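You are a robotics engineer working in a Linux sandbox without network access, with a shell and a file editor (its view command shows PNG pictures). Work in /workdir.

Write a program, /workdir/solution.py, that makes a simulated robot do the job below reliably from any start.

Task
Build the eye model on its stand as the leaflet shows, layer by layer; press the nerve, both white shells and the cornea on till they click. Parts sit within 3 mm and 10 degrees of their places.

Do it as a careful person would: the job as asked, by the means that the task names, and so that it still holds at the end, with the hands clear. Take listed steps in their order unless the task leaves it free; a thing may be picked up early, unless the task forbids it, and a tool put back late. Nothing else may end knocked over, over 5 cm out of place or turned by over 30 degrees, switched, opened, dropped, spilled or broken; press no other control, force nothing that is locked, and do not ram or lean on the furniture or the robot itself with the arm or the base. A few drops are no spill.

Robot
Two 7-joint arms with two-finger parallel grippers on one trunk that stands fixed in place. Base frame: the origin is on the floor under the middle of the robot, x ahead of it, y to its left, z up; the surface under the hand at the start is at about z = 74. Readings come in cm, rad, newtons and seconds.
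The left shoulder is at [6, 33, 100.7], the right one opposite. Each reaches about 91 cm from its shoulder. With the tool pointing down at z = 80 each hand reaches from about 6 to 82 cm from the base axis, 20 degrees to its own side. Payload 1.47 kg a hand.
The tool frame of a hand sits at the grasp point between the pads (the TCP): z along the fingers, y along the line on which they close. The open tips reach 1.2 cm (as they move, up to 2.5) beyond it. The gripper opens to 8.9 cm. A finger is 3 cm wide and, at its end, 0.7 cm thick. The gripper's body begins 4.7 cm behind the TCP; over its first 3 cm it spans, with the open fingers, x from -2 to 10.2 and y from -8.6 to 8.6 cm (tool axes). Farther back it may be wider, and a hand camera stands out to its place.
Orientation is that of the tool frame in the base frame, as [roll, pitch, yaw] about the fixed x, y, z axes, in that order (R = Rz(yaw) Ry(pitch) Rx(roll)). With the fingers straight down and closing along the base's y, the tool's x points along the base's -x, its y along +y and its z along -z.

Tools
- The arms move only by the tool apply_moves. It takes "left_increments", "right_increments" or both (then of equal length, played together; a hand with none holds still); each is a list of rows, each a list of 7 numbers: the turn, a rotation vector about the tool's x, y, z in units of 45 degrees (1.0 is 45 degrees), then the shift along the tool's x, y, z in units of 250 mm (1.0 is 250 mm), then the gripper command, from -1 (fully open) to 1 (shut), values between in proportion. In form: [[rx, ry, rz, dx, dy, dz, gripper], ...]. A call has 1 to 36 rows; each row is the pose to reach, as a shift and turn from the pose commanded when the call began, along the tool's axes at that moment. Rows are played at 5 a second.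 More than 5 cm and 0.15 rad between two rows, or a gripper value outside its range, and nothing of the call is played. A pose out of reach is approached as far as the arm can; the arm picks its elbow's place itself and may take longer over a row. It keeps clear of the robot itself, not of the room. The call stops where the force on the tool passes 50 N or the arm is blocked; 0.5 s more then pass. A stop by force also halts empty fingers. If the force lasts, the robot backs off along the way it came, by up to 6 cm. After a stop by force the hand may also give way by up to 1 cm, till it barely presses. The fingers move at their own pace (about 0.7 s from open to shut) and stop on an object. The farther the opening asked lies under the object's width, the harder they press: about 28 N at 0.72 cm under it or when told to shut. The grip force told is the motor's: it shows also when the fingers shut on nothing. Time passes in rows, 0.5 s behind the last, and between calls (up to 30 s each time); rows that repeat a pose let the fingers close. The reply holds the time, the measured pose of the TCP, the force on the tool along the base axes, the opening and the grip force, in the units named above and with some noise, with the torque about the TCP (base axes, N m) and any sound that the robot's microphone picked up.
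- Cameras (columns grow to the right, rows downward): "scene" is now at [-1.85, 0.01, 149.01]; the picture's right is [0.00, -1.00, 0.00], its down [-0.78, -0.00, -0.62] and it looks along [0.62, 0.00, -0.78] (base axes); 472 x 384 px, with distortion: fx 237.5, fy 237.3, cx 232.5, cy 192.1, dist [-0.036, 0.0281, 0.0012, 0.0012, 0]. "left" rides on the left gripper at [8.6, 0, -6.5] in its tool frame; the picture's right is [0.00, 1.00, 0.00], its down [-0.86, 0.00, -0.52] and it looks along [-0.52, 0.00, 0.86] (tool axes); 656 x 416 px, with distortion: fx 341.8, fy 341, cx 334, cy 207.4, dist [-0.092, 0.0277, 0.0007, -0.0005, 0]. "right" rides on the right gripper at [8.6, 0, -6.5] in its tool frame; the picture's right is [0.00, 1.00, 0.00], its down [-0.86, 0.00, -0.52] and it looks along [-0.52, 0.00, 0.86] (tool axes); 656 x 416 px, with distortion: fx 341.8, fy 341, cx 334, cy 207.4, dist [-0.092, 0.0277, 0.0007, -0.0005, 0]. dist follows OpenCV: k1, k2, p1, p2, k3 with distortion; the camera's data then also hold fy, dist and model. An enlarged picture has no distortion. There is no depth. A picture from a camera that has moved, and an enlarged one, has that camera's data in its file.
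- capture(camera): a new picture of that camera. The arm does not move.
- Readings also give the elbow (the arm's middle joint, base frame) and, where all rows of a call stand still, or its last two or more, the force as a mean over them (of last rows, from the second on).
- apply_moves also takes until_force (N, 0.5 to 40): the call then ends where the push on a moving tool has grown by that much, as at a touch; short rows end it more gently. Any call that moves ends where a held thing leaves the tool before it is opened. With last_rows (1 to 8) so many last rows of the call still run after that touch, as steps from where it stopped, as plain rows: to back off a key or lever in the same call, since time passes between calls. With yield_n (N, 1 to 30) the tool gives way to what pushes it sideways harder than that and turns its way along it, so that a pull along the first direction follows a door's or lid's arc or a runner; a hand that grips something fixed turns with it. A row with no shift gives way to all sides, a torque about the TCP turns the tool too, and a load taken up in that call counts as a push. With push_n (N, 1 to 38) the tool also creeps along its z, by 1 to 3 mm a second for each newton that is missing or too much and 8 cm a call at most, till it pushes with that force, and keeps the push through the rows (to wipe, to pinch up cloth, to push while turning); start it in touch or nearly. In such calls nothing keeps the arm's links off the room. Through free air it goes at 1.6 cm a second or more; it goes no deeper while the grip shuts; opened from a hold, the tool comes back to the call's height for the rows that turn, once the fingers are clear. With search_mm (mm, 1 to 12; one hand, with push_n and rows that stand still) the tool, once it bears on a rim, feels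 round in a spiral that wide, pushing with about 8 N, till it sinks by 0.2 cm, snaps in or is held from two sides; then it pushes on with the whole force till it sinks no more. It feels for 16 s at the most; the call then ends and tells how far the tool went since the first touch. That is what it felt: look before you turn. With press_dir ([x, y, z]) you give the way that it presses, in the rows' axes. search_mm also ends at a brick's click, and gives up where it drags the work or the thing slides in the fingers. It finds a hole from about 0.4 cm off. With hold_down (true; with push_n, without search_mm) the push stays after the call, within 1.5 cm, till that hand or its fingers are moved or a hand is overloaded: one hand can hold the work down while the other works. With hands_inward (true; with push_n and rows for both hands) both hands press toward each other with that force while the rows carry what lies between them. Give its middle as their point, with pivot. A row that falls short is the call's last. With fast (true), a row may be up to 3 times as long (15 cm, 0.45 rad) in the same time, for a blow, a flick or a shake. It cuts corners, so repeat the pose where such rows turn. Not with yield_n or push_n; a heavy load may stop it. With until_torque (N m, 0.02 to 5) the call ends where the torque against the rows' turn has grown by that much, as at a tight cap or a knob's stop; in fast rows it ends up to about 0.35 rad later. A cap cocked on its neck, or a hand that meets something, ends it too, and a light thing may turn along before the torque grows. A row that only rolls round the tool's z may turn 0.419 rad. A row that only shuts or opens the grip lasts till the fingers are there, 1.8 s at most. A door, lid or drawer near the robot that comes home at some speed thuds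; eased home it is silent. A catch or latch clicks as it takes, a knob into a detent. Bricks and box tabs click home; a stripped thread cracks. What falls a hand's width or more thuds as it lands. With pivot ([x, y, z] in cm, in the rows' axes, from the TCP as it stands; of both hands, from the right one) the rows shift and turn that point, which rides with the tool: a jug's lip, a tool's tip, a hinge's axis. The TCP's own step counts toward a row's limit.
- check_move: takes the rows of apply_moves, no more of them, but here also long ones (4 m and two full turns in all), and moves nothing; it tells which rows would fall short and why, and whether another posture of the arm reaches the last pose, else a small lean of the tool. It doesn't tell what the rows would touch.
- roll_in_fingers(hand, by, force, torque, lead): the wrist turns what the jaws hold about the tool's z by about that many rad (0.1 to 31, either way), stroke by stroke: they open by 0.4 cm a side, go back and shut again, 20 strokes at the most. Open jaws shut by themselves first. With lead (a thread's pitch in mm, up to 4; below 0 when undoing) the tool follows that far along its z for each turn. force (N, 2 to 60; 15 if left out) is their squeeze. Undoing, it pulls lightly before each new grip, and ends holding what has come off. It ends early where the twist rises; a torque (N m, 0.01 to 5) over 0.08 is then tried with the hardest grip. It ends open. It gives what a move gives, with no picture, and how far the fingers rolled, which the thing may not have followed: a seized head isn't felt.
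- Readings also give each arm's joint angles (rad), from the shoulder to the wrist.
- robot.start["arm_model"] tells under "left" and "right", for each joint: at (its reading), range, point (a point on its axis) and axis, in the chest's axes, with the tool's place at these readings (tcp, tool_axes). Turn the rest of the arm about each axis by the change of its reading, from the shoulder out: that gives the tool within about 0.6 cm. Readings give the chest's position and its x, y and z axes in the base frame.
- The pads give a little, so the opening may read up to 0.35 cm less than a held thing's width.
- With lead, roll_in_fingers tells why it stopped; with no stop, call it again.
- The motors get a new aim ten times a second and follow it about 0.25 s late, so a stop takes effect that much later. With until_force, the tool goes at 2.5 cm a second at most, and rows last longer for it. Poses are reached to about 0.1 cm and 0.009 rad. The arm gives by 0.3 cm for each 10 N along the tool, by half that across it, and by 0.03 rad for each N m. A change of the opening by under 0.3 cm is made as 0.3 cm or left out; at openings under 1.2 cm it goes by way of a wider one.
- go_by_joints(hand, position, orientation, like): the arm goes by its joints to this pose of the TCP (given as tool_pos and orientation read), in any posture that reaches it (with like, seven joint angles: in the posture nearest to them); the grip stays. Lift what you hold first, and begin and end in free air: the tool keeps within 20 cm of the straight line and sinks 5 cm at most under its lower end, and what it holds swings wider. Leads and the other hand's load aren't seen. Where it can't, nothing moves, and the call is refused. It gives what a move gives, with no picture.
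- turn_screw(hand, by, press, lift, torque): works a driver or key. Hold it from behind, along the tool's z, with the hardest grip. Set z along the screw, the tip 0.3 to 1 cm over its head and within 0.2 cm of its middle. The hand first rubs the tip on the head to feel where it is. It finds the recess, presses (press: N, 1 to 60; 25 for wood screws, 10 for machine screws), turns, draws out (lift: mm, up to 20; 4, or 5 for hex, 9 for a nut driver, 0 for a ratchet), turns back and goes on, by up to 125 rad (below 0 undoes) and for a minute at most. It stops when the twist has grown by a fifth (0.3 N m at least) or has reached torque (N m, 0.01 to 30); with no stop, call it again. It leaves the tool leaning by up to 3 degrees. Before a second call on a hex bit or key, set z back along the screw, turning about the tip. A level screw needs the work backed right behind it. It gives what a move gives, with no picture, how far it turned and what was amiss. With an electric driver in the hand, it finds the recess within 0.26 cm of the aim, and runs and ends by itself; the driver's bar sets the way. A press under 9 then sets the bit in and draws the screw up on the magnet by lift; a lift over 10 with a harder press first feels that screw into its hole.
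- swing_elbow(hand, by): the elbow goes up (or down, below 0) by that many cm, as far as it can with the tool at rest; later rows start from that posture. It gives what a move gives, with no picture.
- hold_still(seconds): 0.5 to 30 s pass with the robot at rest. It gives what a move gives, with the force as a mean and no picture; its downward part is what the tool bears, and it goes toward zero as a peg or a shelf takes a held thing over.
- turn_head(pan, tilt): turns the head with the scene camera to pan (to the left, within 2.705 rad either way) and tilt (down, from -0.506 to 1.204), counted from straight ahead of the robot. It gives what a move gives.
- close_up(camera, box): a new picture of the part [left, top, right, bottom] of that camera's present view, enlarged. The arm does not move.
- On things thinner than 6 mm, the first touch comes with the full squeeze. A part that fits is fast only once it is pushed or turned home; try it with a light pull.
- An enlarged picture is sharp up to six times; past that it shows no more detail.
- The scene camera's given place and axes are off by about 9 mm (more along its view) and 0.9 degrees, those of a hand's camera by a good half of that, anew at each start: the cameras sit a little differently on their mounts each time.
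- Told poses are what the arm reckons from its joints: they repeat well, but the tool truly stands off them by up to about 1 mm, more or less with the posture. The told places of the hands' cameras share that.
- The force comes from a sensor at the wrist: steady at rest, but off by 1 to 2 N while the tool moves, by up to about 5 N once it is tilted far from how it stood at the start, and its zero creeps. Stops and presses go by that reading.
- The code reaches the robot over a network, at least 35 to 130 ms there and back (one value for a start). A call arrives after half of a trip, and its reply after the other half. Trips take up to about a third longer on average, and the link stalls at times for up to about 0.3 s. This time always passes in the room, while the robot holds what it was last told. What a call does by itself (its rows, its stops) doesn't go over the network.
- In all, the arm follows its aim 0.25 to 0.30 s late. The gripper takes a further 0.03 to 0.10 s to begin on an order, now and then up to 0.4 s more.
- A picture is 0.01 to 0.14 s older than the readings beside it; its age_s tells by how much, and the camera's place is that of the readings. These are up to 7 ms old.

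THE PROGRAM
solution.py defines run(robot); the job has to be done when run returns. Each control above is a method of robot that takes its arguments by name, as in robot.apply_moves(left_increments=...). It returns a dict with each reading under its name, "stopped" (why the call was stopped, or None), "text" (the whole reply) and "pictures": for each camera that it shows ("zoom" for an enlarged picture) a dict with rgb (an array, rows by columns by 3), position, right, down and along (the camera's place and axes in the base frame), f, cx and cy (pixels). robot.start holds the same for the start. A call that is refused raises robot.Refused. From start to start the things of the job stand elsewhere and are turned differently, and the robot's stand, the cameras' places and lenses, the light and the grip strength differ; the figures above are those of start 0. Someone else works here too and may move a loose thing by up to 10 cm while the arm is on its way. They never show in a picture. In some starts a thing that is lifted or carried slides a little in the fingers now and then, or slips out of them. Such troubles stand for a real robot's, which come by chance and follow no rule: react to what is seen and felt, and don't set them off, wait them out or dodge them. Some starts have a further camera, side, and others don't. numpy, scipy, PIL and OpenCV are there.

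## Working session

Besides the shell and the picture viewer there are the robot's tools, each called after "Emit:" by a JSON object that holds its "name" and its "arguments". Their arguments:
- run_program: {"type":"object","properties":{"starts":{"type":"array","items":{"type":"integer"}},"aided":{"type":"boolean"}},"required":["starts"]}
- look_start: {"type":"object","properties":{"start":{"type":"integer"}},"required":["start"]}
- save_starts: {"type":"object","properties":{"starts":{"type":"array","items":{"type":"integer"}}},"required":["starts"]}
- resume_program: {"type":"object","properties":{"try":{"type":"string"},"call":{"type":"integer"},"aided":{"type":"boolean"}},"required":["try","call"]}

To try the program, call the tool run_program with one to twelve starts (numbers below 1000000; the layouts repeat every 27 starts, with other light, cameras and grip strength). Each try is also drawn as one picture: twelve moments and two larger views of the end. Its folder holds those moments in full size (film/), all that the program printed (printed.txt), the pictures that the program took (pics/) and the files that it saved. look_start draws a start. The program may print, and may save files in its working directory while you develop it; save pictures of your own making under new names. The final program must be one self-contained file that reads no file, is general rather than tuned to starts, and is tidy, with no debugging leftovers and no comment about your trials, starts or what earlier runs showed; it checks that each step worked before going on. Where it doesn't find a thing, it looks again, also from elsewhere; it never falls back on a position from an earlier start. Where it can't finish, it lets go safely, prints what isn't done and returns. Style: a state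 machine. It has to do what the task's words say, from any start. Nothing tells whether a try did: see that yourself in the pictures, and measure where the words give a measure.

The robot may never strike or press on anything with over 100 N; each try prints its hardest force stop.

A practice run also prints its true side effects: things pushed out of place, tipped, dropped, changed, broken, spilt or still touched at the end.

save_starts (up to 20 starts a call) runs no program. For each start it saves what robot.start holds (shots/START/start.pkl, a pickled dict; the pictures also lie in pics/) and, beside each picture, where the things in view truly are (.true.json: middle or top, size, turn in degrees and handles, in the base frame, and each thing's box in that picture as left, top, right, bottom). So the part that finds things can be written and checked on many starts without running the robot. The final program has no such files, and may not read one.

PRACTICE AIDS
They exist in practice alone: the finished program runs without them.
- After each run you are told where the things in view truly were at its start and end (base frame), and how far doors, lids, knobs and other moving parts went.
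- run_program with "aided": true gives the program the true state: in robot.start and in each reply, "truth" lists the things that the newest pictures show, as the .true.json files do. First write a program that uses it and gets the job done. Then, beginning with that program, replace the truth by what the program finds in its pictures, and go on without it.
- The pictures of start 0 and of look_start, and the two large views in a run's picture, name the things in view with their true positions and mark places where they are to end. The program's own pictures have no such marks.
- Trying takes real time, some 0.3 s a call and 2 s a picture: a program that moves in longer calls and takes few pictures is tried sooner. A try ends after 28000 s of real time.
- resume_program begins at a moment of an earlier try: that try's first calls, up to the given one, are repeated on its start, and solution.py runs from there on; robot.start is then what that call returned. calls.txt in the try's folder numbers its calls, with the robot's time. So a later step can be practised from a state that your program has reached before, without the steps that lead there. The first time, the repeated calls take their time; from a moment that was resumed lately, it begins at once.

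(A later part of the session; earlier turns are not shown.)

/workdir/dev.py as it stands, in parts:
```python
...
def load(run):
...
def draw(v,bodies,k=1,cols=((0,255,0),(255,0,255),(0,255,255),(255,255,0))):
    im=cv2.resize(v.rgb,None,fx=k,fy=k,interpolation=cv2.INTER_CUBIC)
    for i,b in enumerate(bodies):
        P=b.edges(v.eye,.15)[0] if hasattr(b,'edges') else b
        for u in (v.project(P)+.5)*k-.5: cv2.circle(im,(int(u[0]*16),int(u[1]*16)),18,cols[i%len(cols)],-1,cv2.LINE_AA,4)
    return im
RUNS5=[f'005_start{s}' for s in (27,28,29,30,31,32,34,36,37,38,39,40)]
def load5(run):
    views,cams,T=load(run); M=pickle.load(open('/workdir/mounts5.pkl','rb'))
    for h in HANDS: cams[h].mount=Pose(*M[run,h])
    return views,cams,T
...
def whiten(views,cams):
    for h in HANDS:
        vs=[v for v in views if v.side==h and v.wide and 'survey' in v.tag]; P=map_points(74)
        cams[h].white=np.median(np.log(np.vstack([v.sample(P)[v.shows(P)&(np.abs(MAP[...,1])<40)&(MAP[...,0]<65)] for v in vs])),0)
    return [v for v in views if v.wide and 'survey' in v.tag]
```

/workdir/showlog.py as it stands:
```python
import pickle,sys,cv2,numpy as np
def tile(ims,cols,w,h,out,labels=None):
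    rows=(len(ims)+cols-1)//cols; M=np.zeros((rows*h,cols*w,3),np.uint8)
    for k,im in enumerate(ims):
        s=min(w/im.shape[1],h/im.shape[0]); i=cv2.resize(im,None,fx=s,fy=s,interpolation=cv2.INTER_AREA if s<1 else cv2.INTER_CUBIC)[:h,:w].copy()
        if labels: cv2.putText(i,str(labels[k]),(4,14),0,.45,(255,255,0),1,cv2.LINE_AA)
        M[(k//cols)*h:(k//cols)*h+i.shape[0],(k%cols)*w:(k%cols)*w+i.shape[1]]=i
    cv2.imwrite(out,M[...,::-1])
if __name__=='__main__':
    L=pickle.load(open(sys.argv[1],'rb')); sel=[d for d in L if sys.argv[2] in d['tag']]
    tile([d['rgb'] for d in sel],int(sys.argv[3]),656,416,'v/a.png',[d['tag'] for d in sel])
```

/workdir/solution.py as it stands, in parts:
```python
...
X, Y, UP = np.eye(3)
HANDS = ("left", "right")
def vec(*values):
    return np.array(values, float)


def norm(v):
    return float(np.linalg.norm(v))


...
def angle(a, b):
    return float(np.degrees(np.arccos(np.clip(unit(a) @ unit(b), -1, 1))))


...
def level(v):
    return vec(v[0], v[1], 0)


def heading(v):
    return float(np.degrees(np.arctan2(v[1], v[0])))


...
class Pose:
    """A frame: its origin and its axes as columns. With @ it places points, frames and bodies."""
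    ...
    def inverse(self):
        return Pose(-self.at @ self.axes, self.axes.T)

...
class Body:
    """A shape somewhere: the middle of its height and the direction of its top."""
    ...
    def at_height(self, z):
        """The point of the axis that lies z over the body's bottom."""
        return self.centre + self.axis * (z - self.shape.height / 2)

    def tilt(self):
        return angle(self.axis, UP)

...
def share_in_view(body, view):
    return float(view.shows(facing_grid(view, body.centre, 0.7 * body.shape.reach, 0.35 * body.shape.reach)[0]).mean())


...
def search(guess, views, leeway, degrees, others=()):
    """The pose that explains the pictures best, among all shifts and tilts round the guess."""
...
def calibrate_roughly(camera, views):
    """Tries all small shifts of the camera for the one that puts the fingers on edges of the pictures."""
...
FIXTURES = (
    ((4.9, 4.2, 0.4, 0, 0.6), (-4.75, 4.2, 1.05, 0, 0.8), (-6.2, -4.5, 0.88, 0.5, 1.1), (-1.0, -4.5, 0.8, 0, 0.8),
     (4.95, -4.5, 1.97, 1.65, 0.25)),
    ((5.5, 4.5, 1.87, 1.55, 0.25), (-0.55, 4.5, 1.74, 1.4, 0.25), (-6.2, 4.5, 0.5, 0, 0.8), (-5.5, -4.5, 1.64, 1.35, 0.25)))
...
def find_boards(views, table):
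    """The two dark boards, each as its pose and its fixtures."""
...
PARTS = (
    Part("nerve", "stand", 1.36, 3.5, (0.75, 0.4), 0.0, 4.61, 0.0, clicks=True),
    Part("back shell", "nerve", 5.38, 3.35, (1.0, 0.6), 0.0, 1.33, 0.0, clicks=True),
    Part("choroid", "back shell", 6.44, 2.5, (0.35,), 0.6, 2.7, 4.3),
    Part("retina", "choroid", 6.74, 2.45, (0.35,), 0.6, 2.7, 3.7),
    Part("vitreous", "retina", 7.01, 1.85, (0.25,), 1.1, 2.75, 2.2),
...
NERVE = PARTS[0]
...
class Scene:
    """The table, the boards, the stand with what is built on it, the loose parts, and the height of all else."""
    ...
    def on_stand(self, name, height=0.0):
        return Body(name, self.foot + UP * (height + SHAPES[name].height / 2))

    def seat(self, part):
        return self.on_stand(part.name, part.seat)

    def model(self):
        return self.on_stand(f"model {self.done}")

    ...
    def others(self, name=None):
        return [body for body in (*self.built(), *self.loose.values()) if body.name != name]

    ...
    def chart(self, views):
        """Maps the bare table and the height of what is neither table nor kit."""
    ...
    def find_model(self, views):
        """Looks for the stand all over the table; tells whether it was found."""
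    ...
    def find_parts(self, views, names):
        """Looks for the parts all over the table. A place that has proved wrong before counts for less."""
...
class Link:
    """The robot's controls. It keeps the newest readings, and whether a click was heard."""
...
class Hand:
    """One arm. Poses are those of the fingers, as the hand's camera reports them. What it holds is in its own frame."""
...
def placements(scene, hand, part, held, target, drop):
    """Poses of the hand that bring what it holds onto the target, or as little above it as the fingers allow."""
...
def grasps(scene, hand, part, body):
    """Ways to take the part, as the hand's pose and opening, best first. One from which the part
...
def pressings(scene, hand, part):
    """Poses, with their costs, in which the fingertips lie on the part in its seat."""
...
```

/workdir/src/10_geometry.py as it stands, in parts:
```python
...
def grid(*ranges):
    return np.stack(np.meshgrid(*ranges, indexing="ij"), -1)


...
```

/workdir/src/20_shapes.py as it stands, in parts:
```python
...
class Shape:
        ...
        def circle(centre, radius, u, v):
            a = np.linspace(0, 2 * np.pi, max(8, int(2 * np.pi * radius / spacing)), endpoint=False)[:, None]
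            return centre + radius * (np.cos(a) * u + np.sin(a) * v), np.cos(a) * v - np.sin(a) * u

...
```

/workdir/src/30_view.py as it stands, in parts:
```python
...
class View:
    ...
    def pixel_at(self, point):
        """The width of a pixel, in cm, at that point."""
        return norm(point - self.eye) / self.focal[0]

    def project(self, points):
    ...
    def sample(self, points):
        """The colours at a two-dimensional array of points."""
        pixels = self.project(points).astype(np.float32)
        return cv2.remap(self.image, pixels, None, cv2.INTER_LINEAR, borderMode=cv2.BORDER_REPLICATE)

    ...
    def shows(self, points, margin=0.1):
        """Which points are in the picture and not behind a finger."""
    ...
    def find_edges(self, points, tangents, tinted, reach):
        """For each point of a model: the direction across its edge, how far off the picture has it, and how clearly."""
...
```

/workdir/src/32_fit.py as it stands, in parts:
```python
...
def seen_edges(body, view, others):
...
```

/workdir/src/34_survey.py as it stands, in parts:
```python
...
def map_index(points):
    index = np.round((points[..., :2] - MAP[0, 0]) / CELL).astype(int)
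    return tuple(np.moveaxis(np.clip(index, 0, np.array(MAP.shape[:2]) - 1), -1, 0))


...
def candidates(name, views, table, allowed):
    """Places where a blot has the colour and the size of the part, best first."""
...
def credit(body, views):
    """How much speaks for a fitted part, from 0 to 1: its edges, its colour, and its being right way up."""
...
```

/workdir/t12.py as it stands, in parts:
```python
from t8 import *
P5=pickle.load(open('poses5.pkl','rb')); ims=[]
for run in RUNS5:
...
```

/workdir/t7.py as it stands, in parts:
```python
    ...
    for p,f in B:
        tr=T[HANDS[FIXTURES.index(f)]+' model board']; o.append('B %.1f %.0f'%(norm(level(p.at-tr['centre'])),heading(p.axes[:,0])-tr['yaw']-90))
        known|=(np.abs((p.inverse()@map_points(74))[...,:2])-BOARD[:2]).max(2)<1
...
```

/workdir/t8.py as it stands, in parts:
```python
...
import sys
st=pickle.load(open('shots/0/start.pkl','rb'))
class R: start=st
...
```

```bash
        self.visits = collections.Counter()

    def run(self):
        state = self.begin
        while state and self.visits[self.scene.done, state.__name__] < PATIENCE:
            self.visits[self.scene.done, state.__name__] += 1
            log('>', state.__name__, self.hand.side)  #dev
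            try:
                state = state()
            except Slipped:
                state = self.recover
            except (Stuck, self.link.robot.Refused) as e:
                log('STUCK', repr(e)[:200], self.hand.stopped)  #dev
                state = self.regroup
        self.finish()

    @property
    def part(self):
        return PARTS[self.scene.done]

    @property
    def other_hand(self):
        return self.hands[self.hand is self.hands[0]]

    def tries(self, state):
        return self.visits[self.scene.done, state.__name__]

    # ---- moving

    def travel(self, goal, opening=None, hand=None):
        """Takes the hand to the goal by a free way; tells whether there was one."""
        hand = hand or self.hand
        if not hand.held:
            hand.asked = min(WIDEST if opening is None else opening, WIDEST)
        for way in itertools.islice(routes(self.scene, hand, goal), 2):
            if hand.reaches(*way):
                arrived = hand.go(*way)
                if hand.stopped:
                    raise Stuck
                return arrived or hand.go(goal)
            log('no reach', goal.at, len(way), hand.joints)  #dev
        return False

    def park(self, hand, tidy=False):
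        """Takes the hand out of the way. There its arm is set straight again if the elbow has wandered."""
        goal = Pose((42, 32 * hand.sign, 100), tool_axes(25 * hand.sign))
        if not hand.is_at(goal) and not self.travel(goal, hand=hand):
            hand.go(raised(hand, hand.pose, max(self.scene.table + 24 - hand.pose.at[2], 0)))
            tidy = True
        if tidy or abs(hand.joints[2]) > 0.45 or abs(hand.joints[4]) > 1:
            hand.go_by_joints(goal)

    def use(self, hand):
        if hand is not self.hand or abs(hand.joints[2]) > 0.8:
            self.park(self.hand)
        self.hand = hand

    def let_go(self):
        hand = self.hand
        self.scene.loose[self.part.name], hand.held = hand.pose @ hand.held, None
        hand.set_fingers(self.part.width + 0.65)
        hand.withdraw(raised(hand, hand.pose, 4.0))

    def put_down(self):
        part, scene, hand = self.part, self.scene, self.hand
        for _, pose in itertools.islice(placements(scene, hand, part, hand.held, spot_for(scene, hand, part), 1.0), 8):
            pose = pose.shifted(UP * release_height(scene, part, pose))
            if self.travel(raised(hand, pose, 2.0)):
                hand.go(pose, step=0.25, until_force=4)
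                log('put down', (hand.pose @ hand.held).centre, hand.pose.at - pose.at, pose.axes[:, 2])  #dev
                return self.let_go()
        raise Stuck

    # ---- measuring

    def look_at(self, *bodies):
        """Enlarged pictures from two sides of the first body; a list of them for each body."""
        rounds, target = [], bodies[0]
        for _ in range(2):
            eyes = [views[0].eye for views in rounds]
            poses = lookouts(self.scene, self.hand, target.centre, 17 + target.shape.reach, eyes)
            if any(self.travel(pose) for _, pose in itertools.islice(poses, 4)):
                rounds.append([self.hand.zoom(body, 1.8) for body in bodies])
        if not rounds:
            raise Stuck
        return [list(views) for views in zip(*rounds)]

    def overview(self, hand):
        """Wide pictures of the hand's side of the table."""
        views, again = [], self.tries(self.survey)
        for x, y, z, lean in VANTAGES[:2 if again < 3 else 4]:
            axes = tool_axes(10 * again * hand.sign, lean)
            if self.travel(Pose(vec(x, y * hand.sign, z) - axes @ CAMERA.at, axes), hand=hand):
                views.append(hand.look())
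        self.park(hand)
        if views and hand.camera.white is None:
            calibrate_roughly(hand.camera, views)
            hand.camera.white = table_colour(views, self.scene.table)
        return views

    def calibrate(self, hand, wide_views):
        """Finds the camera's mount from its pictures of the fingers and the stand, and so the table's height."""
        self.use(hand)
        stand = self.scene.on_stand("stand")
        views, = self.look_at(stand)
        stand = search(stand, views, 1.5, 0)
        if stand.support > 0.5:
            views += [view for view in wide_views if share_in_view(stand, view) > 0.9 and fit(stand, [view]).support > 0.5]
            stand = calibrate(hand.camera, [*wide_views, hand.look()], Body("stand", stand.centre), views)
            self.scene.foot = stand.at_height(0)
            self.scene.table, hand.camera.calibrated = self.scene.foot[2], True
        log('calibrated', hand.camera.mount.at, len(views), error(stand))  #dev

    def measure_held(self):
        """Finds how the part lies in the fingers. Its distance from the camera shows poorly,
        so that is changed only as far as a slide shows sideways too."""
        hand = self.hand
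        view = hand.zoom(hand.pose @ hand.held, 1.0)
        guess = hand.pose @ hand.held
        found = search(guess, [view], 0.8, 30, self.scene.others())
        if found.support < 0.5:
            found = search(guess, [view], 1.2, 100, self.scene.others())
        ray, shift = unit(guess.centre - view.eye), found.centre - guess.centre
        along = shift @ ray
        trusted = max(1.5 * norm(shift - along * ray), abs(along) - 0.2)
        if found.support > 0.4:
            hand.held = hand.pose.inverse() @ Body(found.name, found.centre - ray * (along - np.clip(along, -trusted, trusted)), found.axis)
        log('held', hand.held.centre, hand.held.axis, 'along', along, found.support, hand.opening)  #dev

    def measure_seat(self):
        """The part in its seat, centred on its guide as the camera shows that now."""
        scene, hand = self.scene, self.hand
        guide = next(body for body in scene.built() if body.name == self.part.guide)
        view = hand.zoom(guide, 0.8)
        found = search(guide, [view], 0.4, 0, [*scene.others(guide.name), hand.pose @ hand.held])
        ray = found.centre - view.eye
        shift = view.eye + ray * (guide.centre - view.eye)[2] / ray[2] - guide.centre
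        log('guide', guide.name, shift, found.centre - guide.centre, found.support)  #dev
        sound = found.support > 0.55 and norm(shift) < 0.3
        return Body(self.part.name, scene.seat(self.part).centre + shift * sound)

    def aim(self, seat):
        """Corrects the goal for how the part lies in the fingers now."""
        held = self.hand.held
        axes = swing(self.goal.axes @ held.axis, UP) @ self.goal.axes
        self.goal = Pose(seat.centre - axes @ held.centre, axes)

    # ---- states: finding

    def begin(self):
        for hand in self.hands:
            hand.go_by_joints(Pose((40, 30 * hand.sign, 103), tool_axes(25 * hand.sign)))
        return self.survey

    def survey(self):
        """Looks over the whole table and finds everything anew."""
        scene = self.scene
        overviews = {hand: self.overview(hand) for hand in (self.hand, self.other_hand)}
        views = [view for own in overviews.values() for view in own]
        if not views or not scene.find_model(views):
            return self.survey
        scene.boards = find_boards(views, scene.table)
        scene.chart(views)
        for hand, own in overviews.items():
            if own and not hand.camera.calibrated:
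                self.calibrate(hand, own)
        if not all(hand.camera.calibrated for hand in self.hands):
            return self.survey
        scene.find_parts(views, [part.name for part in PARTS[scene.done + bool(self.hand.held):]])
        scene.chart(views)
        log('boards', *[vec(*pose.at, heading(pose.axes[:, 0])) for pose, _ in scene.boards])  #dev
        return self.carry if self.hand.held else self.choose

    def choose(self):
        """Gives the next part to the nearer hand, or, if that has failed with it again and again, to the other."""
        if self.scene.done == len(PARTS):
            return None
        body = self.scene.loose.get(self.part.name)
        if body is None:
            return self.survey
        near, far = sorted(self.hands, key=lambda hand: norm(hand.shoulder - body.centre))
        self.use(far if self.tries(self.choose) % 4 == 0 and norm(level(far.shoulder - body.centre)) < 70 else near)
        return self.inspect

    def inspect(self):
        """Measures the part from close by."""
        scene, guess = self.scene, self.scene.loose[self.part.name]
        self.views, = self.look_at(guess)
        body = search(guess, self.views, *((0.7, 10) if scene.giver else (1.5, 180)), scene.others(guess.name))
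        if body.name in REVERSIBLE and body.tilt() > 90:
            body.axis = -body.axis
        log('inspect', body.name, body.axis, body.support, credit(body, self.views), error(body))  #dev
        if scene.giver and body.support < 0.3:
            return self.take_back
        if not scene.giver and (body.support < 0.5 or credit(body, self.views) < 0.25):
            scene.doubts.append(guess)
            return self.survey
        scene.loose[body.name] = body
        return self.verify if norm(body.centre - scene.seat(self.part).centre) < 0.5 else self.pick

    # ---- states: taking

    def pick(self):
        part, scene, hand = self.part, self.scene, self.hand
        body = scene.loose[part.name]
        for pose, opening in itertools.islice(grasps(scene, hand, part, body), 12):
            hover = raised(hand, pose, 4.0)
            if hand.reaches(hover, pose) and self.travel(hover, opening + 1):
                break
        else:
            raise Stuck
        log('grasp', (pose.inverse() @ body).centre, (pose.inverse() @ body).axis, pose.axes[:, 2], hand.winding(pose)[0], opening, hand.joints)  #dev
        view, others = hand.zoom(body, 0.8), scene.others(body.name)
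        still = fit(body, [view], others, slack=(0.15, 3))
        log('still', still.centre - body.centre, still.support)  #dev
        if still.support < 0.6 * body.support or norm(np.cross(still.centre - body.centre, unit(body.centre - view.eye))) > 0.25:
            return self.inspect
        now = fit(body, [*self.views, view], others, slack=(0.3, 5))
        pose, hand.asked = pose.shifted(now.centre - body.centre), opening
        hand.go(raised(hand, pose, 1.5))
        hand.go(pose, step=0.4, until_force=8)
        hand.set_fingers(part.width - 1.0)
        log('shut', hand.pose.at - pose.at, hand.opening, hand._read('finger_force'), hand.force)  #dev
        if abs(hand.opening - part.width + 0.1) > 0.5:
            hand.set_fingers(opening)
            hand.withdraw(hover)
            return self.inspect
        hand.held = hand.pose.inverse() @ scene.loose.pop(part.name) and hand.pose.inverse() @ now
        if scene.giver:
            giver, scene.giver, scene.giver.held = scene.giver, None, None
            giver.set_fingers(part.width + 1.5)
            giver.go(giver.pose.shifted(-8 * giver.pose.axes[:, 2]))
            self.park(giver)
        else:
            hand.go(hover, step=1.5)
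        return self.carry

    def carry(self):
        """Brings the part over the model, or, if it is held the wrong way for that, on to a better hold."""
        part, scene, hand = self.part, self.scene, self.hand
        self.measure_held()
        if angle(hand.held.axis, -UP) > STEEPEST:
            top_covered = part is NERVE and part.shape.height / 2 - hand.held.centre @ hand.held.axis > 1.6
            return self.relay if top_covered else self.hand_over
        for cost, self.goal in itertools.islice(placements(scene, hand, part, hand.held, scene.seat(part), part.drop), 6):
            if cost < RELAY_COST + 5 * self.tries(self.carry) and self.travel(raised(hand, self.goal, 8.0)):
                log('place', cost, release_height(scene, part, self.goal), self.goal.axes[:, 2], hand.winding(self.goal)[0], hand.joints)  #dev
                return self.align
        return self.relay

    def hand_over(self):
        """Holds the part out for the other hand, which then takes it as it would from the table."""
        scene, giver = self.scene, self.hand
        if not any(self.travel(pose) for pose in offerings(scene, giver)):
            return self.relay
        self.measure_held()
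        log('offer', giver.pose.axes[2], giver.joints)  #dev
        scene.loose[self.part.name], scene.giver = giver.pose @ giver.held, giver
        self.hand = self.other_hand
        return self.inspect

    def take_back(self):
        """Gives up a handover."""
        self.park(self.hand)
        self.hand, self.scene.giver = self.scene.giver, None
        del self.scene.loose[self.part.name]
        return self.relay

    def relay(self):
        """Puts the part on the table, to take it anew."""
        self.put_down()
        return self.choose

    # ---- states: placing

    def align(self):
        """Comes down over the model in stages, measuring both the model and the part in the fingers."""
        part, scene, hand = self.part, self.scene, self.hand
        views = []
        for height in (8.0, 3.5):
            if not hand.is_at(raised(hand, self.goal, height)) and not hand.go(raised(hand, self.goal, height)):
                raise Stuck
            self.measure_held()
            views.append(hand.zoom(scene.model(), 0.5))
            if not scene.track_model(views[-1:], [hand.pose @ hand.held]):
                return self.survey
            self.aim(scene.seat(part))
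        seat = self.measure_seat()
        self.aim(seat)
        hand.go(self.goal.shifted(UP * (1.7 + release_height(scene, part, self.goal))), step=1.5)
        self.measure_held()
        self.aim(seat)
        height = release_height(scene, part, self.goal)
        self.goal = self.goal.shifted(UP * height)
        if height > part.drop + 0.3 * self.tries(self.align) or not hand.go(self.goal.shifted(UP * 1.3), step=1.0):
            log('replan', height)  #dev
            hand.go(raised(hand, hand.pose, 5.0))
            return self.carry
        return self.lower

    def lower(self):
        """Lowers the part into its seat. One that clicks is steered home by its chamfers, or feels for its hole."""
        part, hand, goal = self.part, self.hand, self.goal
        rest, self.link.clicked, self.presses = hand.force, False, 0
        if hand.go(goal.shifted(UP * 0.6), step=0.2, until_force=5):
            hand.go(goal, step=0.15, until_force=5)
        log('lowered', hand.pose.at - goal.at, hand.force - rest, bool(hand.stopped))  #dev
        if part.clicks or hand.pose.at[2] > goal.at[2] + 0.25:
            hand.stopped = None
            hand.bear_down(12 if part.clicks else 4, rest, goal.at[2] - 0.25)
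        if hand.pose.at[2] > goal.at[2] + 0.45:
            hand.feel_for_hole()
            log('felt', hand.pose.at - goal.at, hand.force - rest, hand.link.readings['text'][-250:].replace('\n', '|'))  #dev
            hand.bear_down(0, rest, goal.at[2])
        if hand.pose.at[2] > goal.at[2] + 0.45 and self.tries(self.lower) < 3:
            hand.withdraw(raised(hand, goal, 8.0))
            return self.align
        log('seated', hand.pose.at - goal.at, self.link.clicked)  #dev
        self.let_go()
        return self.verify

    def verify(self):
        """Looks at how the part sits. It is then pressed, passed or taken off again."""
        part, scene = self.part, self.scene
        self.views, model_views = self.look_at(scene.seat(part), scene.model())
        if not scene.track_model(model_views, [scene.seat(part)]):
            return self.survey
        seat, others = scene.seat(part), scene.others(part.name)
        body = search(seat, self.views, 0.8, 30, others)
        if body.support < 0.55:
            body = search(seat, self.views, 2.0, 180, others)
        log('verify', body.name, body.centre - seat.centre, body.tilt(), body.support, error(body))  #dev
        if body.support < 0.45:
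            return self.survey
        scene.loose[part.name] = body
        proud = 0.2 if part.clicks and not self.link.clicked else 0.0
        shift = body.centre - seat.centre
        misfit = max(norm(shift - UP * np.clip(shift[2], 0, proud)) / 0.3, body.tilt() / 10)
        if part.clicks and not self.link.clicked and misfit < 2 and self.presses < 3:
            return self.press
        if misfit < 0.75 or misfit < 1.1 and (self.presses or part.clicks):
            return self.accept
        return self.press if misfit < 4 and self.presses < 2 and not part.clicks else self.pick

    def press(self):
        """Presses a part on till it clicks, or settles one that only lies in place with a light push."""
        part, scene = self.part, self.scene
        self.use(min(self.hands, key=lambda hand: next(pressings(scene, hand, part), (np.inf,))[0] + 6 * (hand is not self.hand)))
        hand, floor = self.hand, scene.seat(part).at_height(part.press_at)[2]
        clear = max(scene.seat(part).at_height(part.shape.height)[2] - floor, 0) + 3.0
        for _, pose in itertools.islice(pressings(scene, hand, part), 6):
            if self.travel(raised(hand, pose, clear), part.press_opening):
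                break
        else:
            raise Stuck
        foot = scene.foot
        if not scene.track_model([hand.zoom(scene.model(), 0.5)], [scene.seat(part)]):
            return self.verify
        pose = pose.shifted(scene.foot - foot)
        hand.go(pose.shifted(UP * 1.3), step=1.5)
        rest, self.presses = hand.force, self.presses + 1
        hand.go(pose.shifted(-UP * 0.2), step=0.2, until_force=3)
        log('touch', hand.pose.at - pose.at, pose.axes[:, 2])  #dev
        hand.stopped = None
        hand.bear_down(FIRMEST if part.clicks and hand.pose.at[2] < pose.at[2] + 0.7 else 6, rest, pose.at[2] - 0.6)
        log('pressed', hand.pose.at - pose.at, self.link.clicked)  #dev
        hand.withdraw(raised(hand, pose, clear))
        return self.verify

    def accept(self):
        if self.part.clicks and not self.link.clicked:
            self.faults.append(f"no click was heard from the {self.part.name}")
        del self.scene.loose[self.part.name]
        self.scene.done += 1
        self.link.clicked, self.presses = False, 0
        return self.choose

    # ---- states: trouble

    def recover(self):
        """After a slip the part is looked for on the model if it fell over that, else all over the table."""
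        hand = self.hand
        lost, hand.held = hand.pose @ hand.held, None
        log('SLIPPED', lost.centre, hand.opening)  #dev
        hand.withdraw(raised(hand, hand.pose, 3.0))
        return self.verify if norm(level(lost.centre - self.scene.foot)) < 2.5 else self.survey

    def regroup(self):
        """Lifts the hand clear, sets its arm straight and looks anew."""
        self.hand.withdraw(raised(self.hand, self.hand.pose, 3.0))
        self.park(self.hand, tidy=True)
        return self.take_back if self.scene.giver else self.survey

    def finish(self):
        """Puts down what is still held, clears the hands and tells what isn't done."""
        giver, self.scene.giver = self.scene.giver, None
        for self.hand in sorted(self.hands, key=lambda hand: (hand is giver, hand is not self.hand)):
            try:
                if self.hand.held:
                    self.scene.loose.pop(self.part.name, None)
                    self.put_down()
                self.park(self.hand)
            except (Slipped, Stuck, self.link.robot.Refused):
                self.faults.append(f"the {self.hand.side} hand couldn't be cleared")
        self.faults += [f"the {part.name} isn't in place" for part in PARTS[self.scene.done:]]
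        print("Not done: " + "; ".join(self.faults) + "." if self.faults else "The eye model is built; all four clicks were heard.")


def run(robot):
    Job(robot).run()
E
python - <<'E'
def sub(f,a,b):
    s=open(f).read(); assert s.count(a)==1,(f,a,s.count(a)); open(f,'w').write(s.replace(a,b))
f='/workdir/src/60_job.py'
sub(f,'''        hand.held = hand.pose.inverse() @ scene.loose.pop(part.name) and hand.pose.inverse() @ now
''','''        hand.held = hand.pose.inverse() @ now
        del scene.loose[part.name]
''')
sub(f,'''            giver, scene.giver, scene.giver.held = scene.giver, None, None
''','''            giver = scene.giver
            scene.giver = giver.held = None
''')
E
cat > exp/devrun.py <<'E'


ROBOT=None
def log(*a):
    def f(x):
        if isinstance(x,(float,np.floating)): return '%.2f'%x
        if isinstance(x,(list,np.ndarray)): return '['+' '.join('%.2f'%v for v in x)+']'
        return str(x)
    line='%.0f #%d '%(ROBOT.read['time'],ROBOT.n)+' '.join(map(f,a))
    open('dev.txt','a').write(line+'\n')
def error(body):
    t=ROBOT.truth.get(body.name)
    return 'at [%.1f %.1f %.1f] t%.0f '%(*body.centre,body.tilt())+('err [%.2f %.2f %.2f] tilt %s'%(*(body.centre-t['centre']),t['tilt']) if t else '')
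PATIENCE=5
def run(robot):
    global ROBOT
    ROBOT=robot=Logger(robot)
    try: Job(robot).run()
    except Exception:
        import traceback; print(traceback.format_exc()[-700:]); log(traceback.format_exc())
E
sed -i 's/^np.set_printoptions/log=lambda *a:None; error=lambda b:""\nnp.set_printoptions/' dev.py
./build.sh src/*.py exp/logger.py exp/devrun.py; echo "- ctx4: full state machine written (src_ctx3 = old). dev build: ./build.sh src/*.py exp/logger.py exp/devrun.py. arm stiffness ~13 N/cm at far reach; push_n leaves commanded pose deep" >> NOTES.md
```

```text
1765 solution.py
```

```bash
cd /workdir; python -m pyflakes solution.py 2>&1 | head; sed -i 's/^        cams\[h\].white=.*/        cams[h].white=table_colour(vs,74.0)/' dev.py
cat > t14.py <<'E'
from dev import *
import dev
st=pickle.load(open('shots/0/start.pkl','rb'))
class R: start=st
P5=pickle.load(open('poses5.pkl','rb'))
for run in RUNS5[int(sys.argv[1])::2]:
    views,cams,T=load(run); W=whiten(views,cams)
    for h in HANDS: calibrate_roughly(cams[h],[v for v in W if v.side==h])
    t0=time.time(); S=Scene(); ok=S.find_model(W); S.boards=find_boards(W,74); S.chart(W); S.find_parts(W,[p.name for p in PARTS]); S.chart(W); t1=time.time()
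    o=['stand %.1f'%norm(S.on_stand('stand').centre-T['stand']['centre'])]
    for p in PARTS:
        e=norm(S.loose[p.name].centre-T[p.name]['centre']) if p.name in S.loose else 99
        if e>.7: o.append('%s ERR %.1f'%(p.name,e))
    for p,f in S.boards:
        tr=T[HANDS[FIXTURES.index(f)]+' model board']; o.append('B %.1f %.0f'%(norm(level(p.at-tr['centre'])),heading(p.axes[:,0])-tr['yaw']-90))
    S.loose={p.name:Body(p.name,*P5[run,p.name][:2]) for p in PARTS}; H=[Hand(Link(R),s) for s in HANDS]
    for p in PARTS:
        b=S.loose[p.name]; h=min(H,key=lambda h:norm(h.shoulder-b.centre)); C=[]; dev.log=lambda *a:C.append(a[1])
        g=next(grasps(S,h,p,b),None); dev.log=lambda *a:None
        if g:
            held=g[0].inverse()@b; pl=next(placements(S,h,p,held,S.seat(p),p.drop),None); pr=min(next(pressings(S,k,p),(99,))[0] for k in H)
            if C[0]>10 or p is NERVE or pr>3: o.append('%s t%.0f c%.0f l%.0f r%.0f %s pr%.0f'%(p.name[:3],b.tilt(),C[0],angle(g[0].axes[:,2],-UP),angle(held.axis,-UP),'p%.0f'%pl[0] if pl else 'h%.1f'%(p.shape.height/2-held.centre@held.axis),pr))
        else: o.append(p.name+' NONE')
        del S.loose[p.name]; S.done+=1
    print(run[9:],'|'.join(o),'%.0fs %.0fs'%(t1-t0,time.time()-t1),flush=True)
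E
(OMP_NUM_THREADS=1 python t14.py 0 > /tmp/a0 2>&1 & OMP_NUM_THREADS=1 python t14.py 1 > /tmp/a1 2>&1; wait); cat /tmp/a0 /tmp/a1
cat > t13.py <<'E'
from dev import *
views,cams,T=load('009_start28'); M=pickle.load(open('m9.pkl','rb'))
for h in HANDS: cams[h].mount=Pose(*M[h])
S=Scene(); S.foot=vec(64.6,-2.6,74)
for p,n in zip(PARTS,(100,0,179,214,268,301,336,369,415,458)):
    if n:
        vs=[v for v in views if n-4<v.n<=n and not v.tag]; t=time.time()
        f=search(S.model(),vs,1,0,[S.seat(p)]); S.foot=f.at_height(0); b=S.seat(p); t=time.time()-t
        g=search(b,vs,.8,30,S.others()); print(p.name,S.foot,'%.2f %.1fs| %s t%.1f s%.2f '%(f.support,t,g.centre-b.centre,g.tilt(),g.support),[round(share_in_view(f,v),1) for v in vs])
    S.done+=1
E
python t13.py
```

```text
python3.13: No module named pyflakes
27 stand 0.2|B 0.5 0|B 0.2 0|ner t90 c4 l7 r82 h1.2 pr0 10s 7s
29 stand 0.2|B 0.2 0|B 0.1 0|ner t90 c7 l0 r90 h0.9 pr0|ret t38 c32 l1 r38 h4.0 pr0 17s 7s
31 stand 0.1|B 0.2 0|B 0.7 -5|ner t88 c28 l2 r90 h2.5 pr0 15s 10s
34 stand 0.2|vitreous ERR 0.9|B 0.1 0|B 0.4 0|ner t90 c27 l0 r90 h2.5 pr0|bac t45 c19 l7 r52 p6 pr0 10s 9s
37 stand 0.0|B 0.2 -0|B 0.4 -0|ner t90 c3 l0 r90 h0.9 pr0|bac t55 c17 l15 r45 p6 pr0 11s 5s
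39 stand 0.2|ring ERR 0.8|B 0.2 0|B 0.1 2|ner t90 c1 l0 r90 h0.9 pr0|fro t0 c17 l0 r0 p0 pr0 9s 6s
28 stand 0.2|B 1.0 5|B 0.4 -0|ner t90 c3 l0 r90 h0.9 pr0|fro t0 c32 l0 r0 p0 pr0 10s 6s
30 stand 0.1|cornea ERR 0.8|B 0.2 0|B 0.5 0|ner t90 c2 l0 r90 h0.9 pr0 12s 6s
32 stand 0.2|B 0.2 0|B 0.2 0|ner t90 c4 l0 r90 h0.9 pr0|cho t27 c12 l20 r7 p5 pr0 12s 9s
36 stand 0.2|back shell ERR 46.6|front shell ERR 37.3|B 0.1 -0|B 0.6 0|ner t90 c9 l15 r75 h1.5 pr0|ret t32 c29 l36 r53 p12 pr0|vit t13 c11 l13 r0 p8 pr0|fro t0 c11 l0 r0 p2 pr0 13s 12s
38 stand 0.3|B 0.2 -1|B 0.2 0|ner t89 c14 l16 r105 h-0.1 pr0|cor t35 c54 l20 r15 p3 pr0 10s 7s
40 stand 0.1|B 0.2 -1|B 0.3 -2|ner t114 c4 l9 r105 h0.4 pr0|ret t4 c10 l4 r8 p5 pr0 12s 7s
nerve [64.71 -2.49 73.92] 0.93 0.2s| [ 0.03 -0.04 -0.01] t0.3 s0.84  [0.8, 0.8]
choroid [64.54 -2.65 73.94] 0.80 0.4s| [ 0.02 -0.05  0.11] t0.2 s0.83  [0.8, 0.8]
retina [64.75 -2.51 73.95] 0.81 0.5s| [ 0.04 -0.03  0.01] t0.1 s0.92  [0.7, 0.8]
vitreous [64.74 -2.48 73.99] 0.81 0.5s| [ 0.08 -0.04 -0.08] t0.2 s0.92  [0.6, 0.7]
lens [64.74 -2.46 73.98] 0.80 0.4s| [ 0.11 -0.08 -0.1 ] t0.3 s0.95  [0.4, 0.4]
ring [64.57 -2.65 74.09] 0.59 0.5s| [ 0.03  0.06 -0.01] t0.2 s0.84  [0.5, 0.4]
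iris [64.54 -2.67 74.07] 0.67 0.6s| [ 0.1   0.09 -0.02] t0.5 s0.84  [0.4, 0.4]
front shell [64.53 -2.63 74.15] 0.29 0.6s| [ 0.25  0.12 -0.18] t0.2 s0.94  [0.7, 0.8]
cornea [64.78 -2.5  73.96] 0.74 0.6s| [ 0.   -0.05 -0.04] t0.9 s0.81  [0.5, 0.5]
```

```bash
cd /workdir; cat > t15.py <<'E'
from dev import *
import dev
st=pickle.load(open('shots/0/start.pkl','rb'))
class R: start=st
P5=pickle.load(open('poses5.pkl','rb')); ims=[]
for run in ('005_start36','005_start31','005_start28'):
    views,cams,T=load(run); W=whiten(views,cams)
    for h in HANDS: calibrate_roughly(cams[h],[v for v in W if v.side==h])
    S=Scene(); ok=S.find_model(W); S.boards=find_boards(W,74); S.chart(W)
    if '36' in run:
      for n in ('front shell','back shell'):
        print(n,T[n]['centre'],S.heights[map_index(vec(*T[n]['centre']))])
        for c in candidates(n,W,74,S.heights<8):
            b=search(Body(n,c),W,2.5,180); print('  ',c,b.centre,'%.0f %.2f %.2f %.0f'%(b.tilt(),b.support,credit(b,W),b.merit))
    S.loose={p.name:Body(p.name,*P5[run,p.name][:2]) for p in PARTS}; S.chart(W)
    k=0 if '31' in run or '36' in run else 1
    for (pose,f) in S.boards:
        v=max(W,key=lambda v:v.shows(pose@grid((-8,0,8),(-7,0,7),[0]).reshape(-1,3)).sum())
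        P=pose.at+grid(np.arange(13,-13,-.065),np.arange(13,-13,-.065),[0])[:,:,0]; im=np.clip(v.sample(P)*1.3-14,0,255).astype(np.uint8).copy()
        px=lambda p:(int((13-(p-pose.at)[1])/.065),int((13-(p-pose.at)[0])/.065))
        for x,y,o,i,t in f: cv2.circle(im,px(pose@vec(x,y,0)),int(o/.065),(0,255,0))
        cv2.polylines(im,[np.array([px(pose@vec(9.5*a,8.5*b,0)) for a,b in((1,1),(1,-1),(-1,-1),(-1,1))])],True,(0,255,0)); ims.append(im)
tile(ims,3,400,400,'v/a.png')
E
python t15.py
```

```text
front shell [65.6, -16.3, 76.1] 0.0
   [72.25 35.   76.  ] [71.36 35.17 75.86] 161 0.46 0.33 55
   [ 76. -52.  76.] [ 73.77 -52.74  75.43] 37 0.85 0.80 99
   [ 65.25 -16.25  76.  ] [ 65.56 -16.37  75.93] 0 0.83 0.83 325
   [79.25 27.75 76.  ] [79.02 25.32 75.51] 47 0.68 0.63 126
   [80. -9. 76.] [79.47 -9.34 75.49] 49 0.54 0.50 29
back shell [70.2, 34.8, 76.5] 0.0
   [72.25 35.   76.  ] [70.67 35.16 75.76] 5 0.55 0.55 70
   [ 76. -52.  76.] [ 73.76 -52.97  75.75] 143 0.84 0.00 98
   [ 65.25 -16.25  76.  ] [ 65.8  -16.47  73.4 ] 11 0.49 0.48 151
   [79.5  27.75 76.  ] [79.42 25.3  75.63] 133 0.65 0.50 122
   [80.5 -9.5 76. ] [ 80.78 -10.59  76.29] 88 0.70 0.60 90
```

View /workdir/v/a.png

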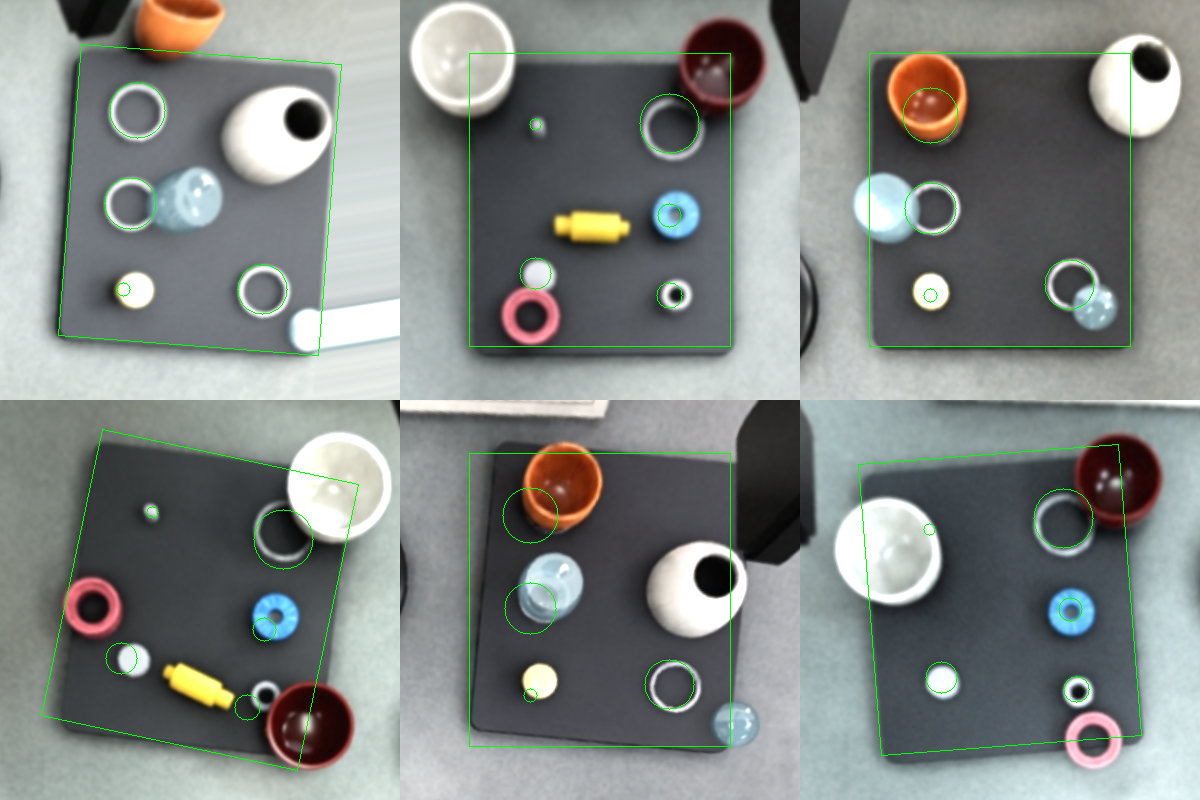

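```bash
cd /workdir; python - <<'E'
from dev import *
views,cams,T=load5('005_start36'); W=whiten(views,cams)
tile([draw(v,[Body('front shell',(73.77,-52.74,75.43)),Body('back shell',(70.2,34.8,76.5)),Body('back shell',(79.4,25.3,75.6))])[::-1,::-1] for v in W],2,656,416,'v/a.png')
E
```

```text
(no output)
```

View /workdir/v/a.png

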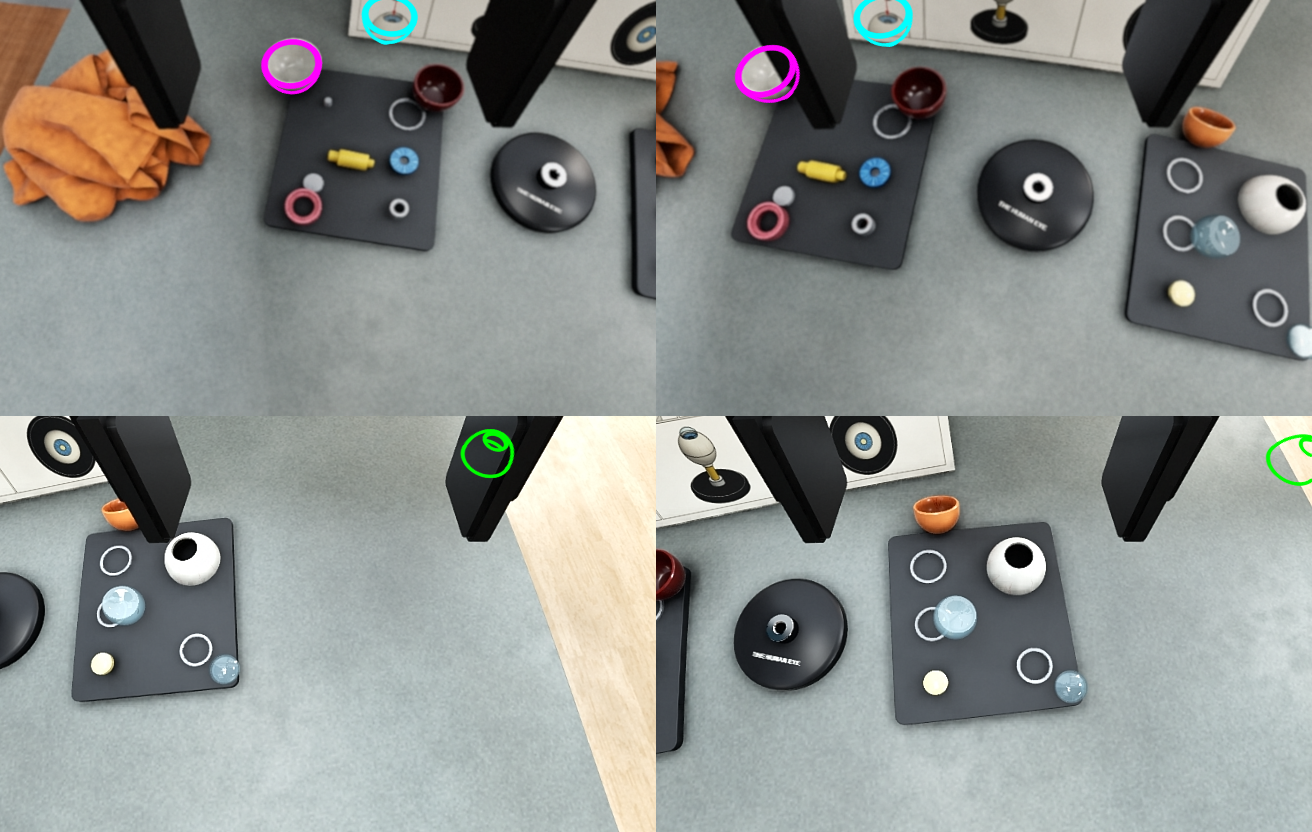

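```bash
cd /workdir; python - <<'E'
from dev import *
views,cams,T=load('005_start36'); W=whiten(views,cams)
for h in HANDS: calibrate_roughly(cams[h],[v for v in W if v.side==h])
g=Body('front shell',(76,-52,76)); b=search(g,W,2.5,180); print(b.centre,b.axis,b.support,b.merit,[round(share_in_view(g,v),2) for v in W])
for v in W:
    p,t,ti=seen_edges(b,v,()); 
    if len(p)>8:
        a,m,c=v.find_edges(p,t,ti,.08); print(len(p),v.pixel_at(b.centre),np.percentile(c,[10,50,90]),np.percentile(abs(m),[10,50,90]),v.project(p).min(0),v.project(p).max(0))
E
```

```text
[ 73.77 -52.74  75.43] [ 0.  -0.6  0.8] 0.847419976354572 98.53559574382298 [0.0, 0.0, 0.04, 0.68]
180 0.1668034699098435 [0.1  0.97 0.98] [0.   0.   0.02] [  2.13 348.39] [ 33.62 397.  ]
```

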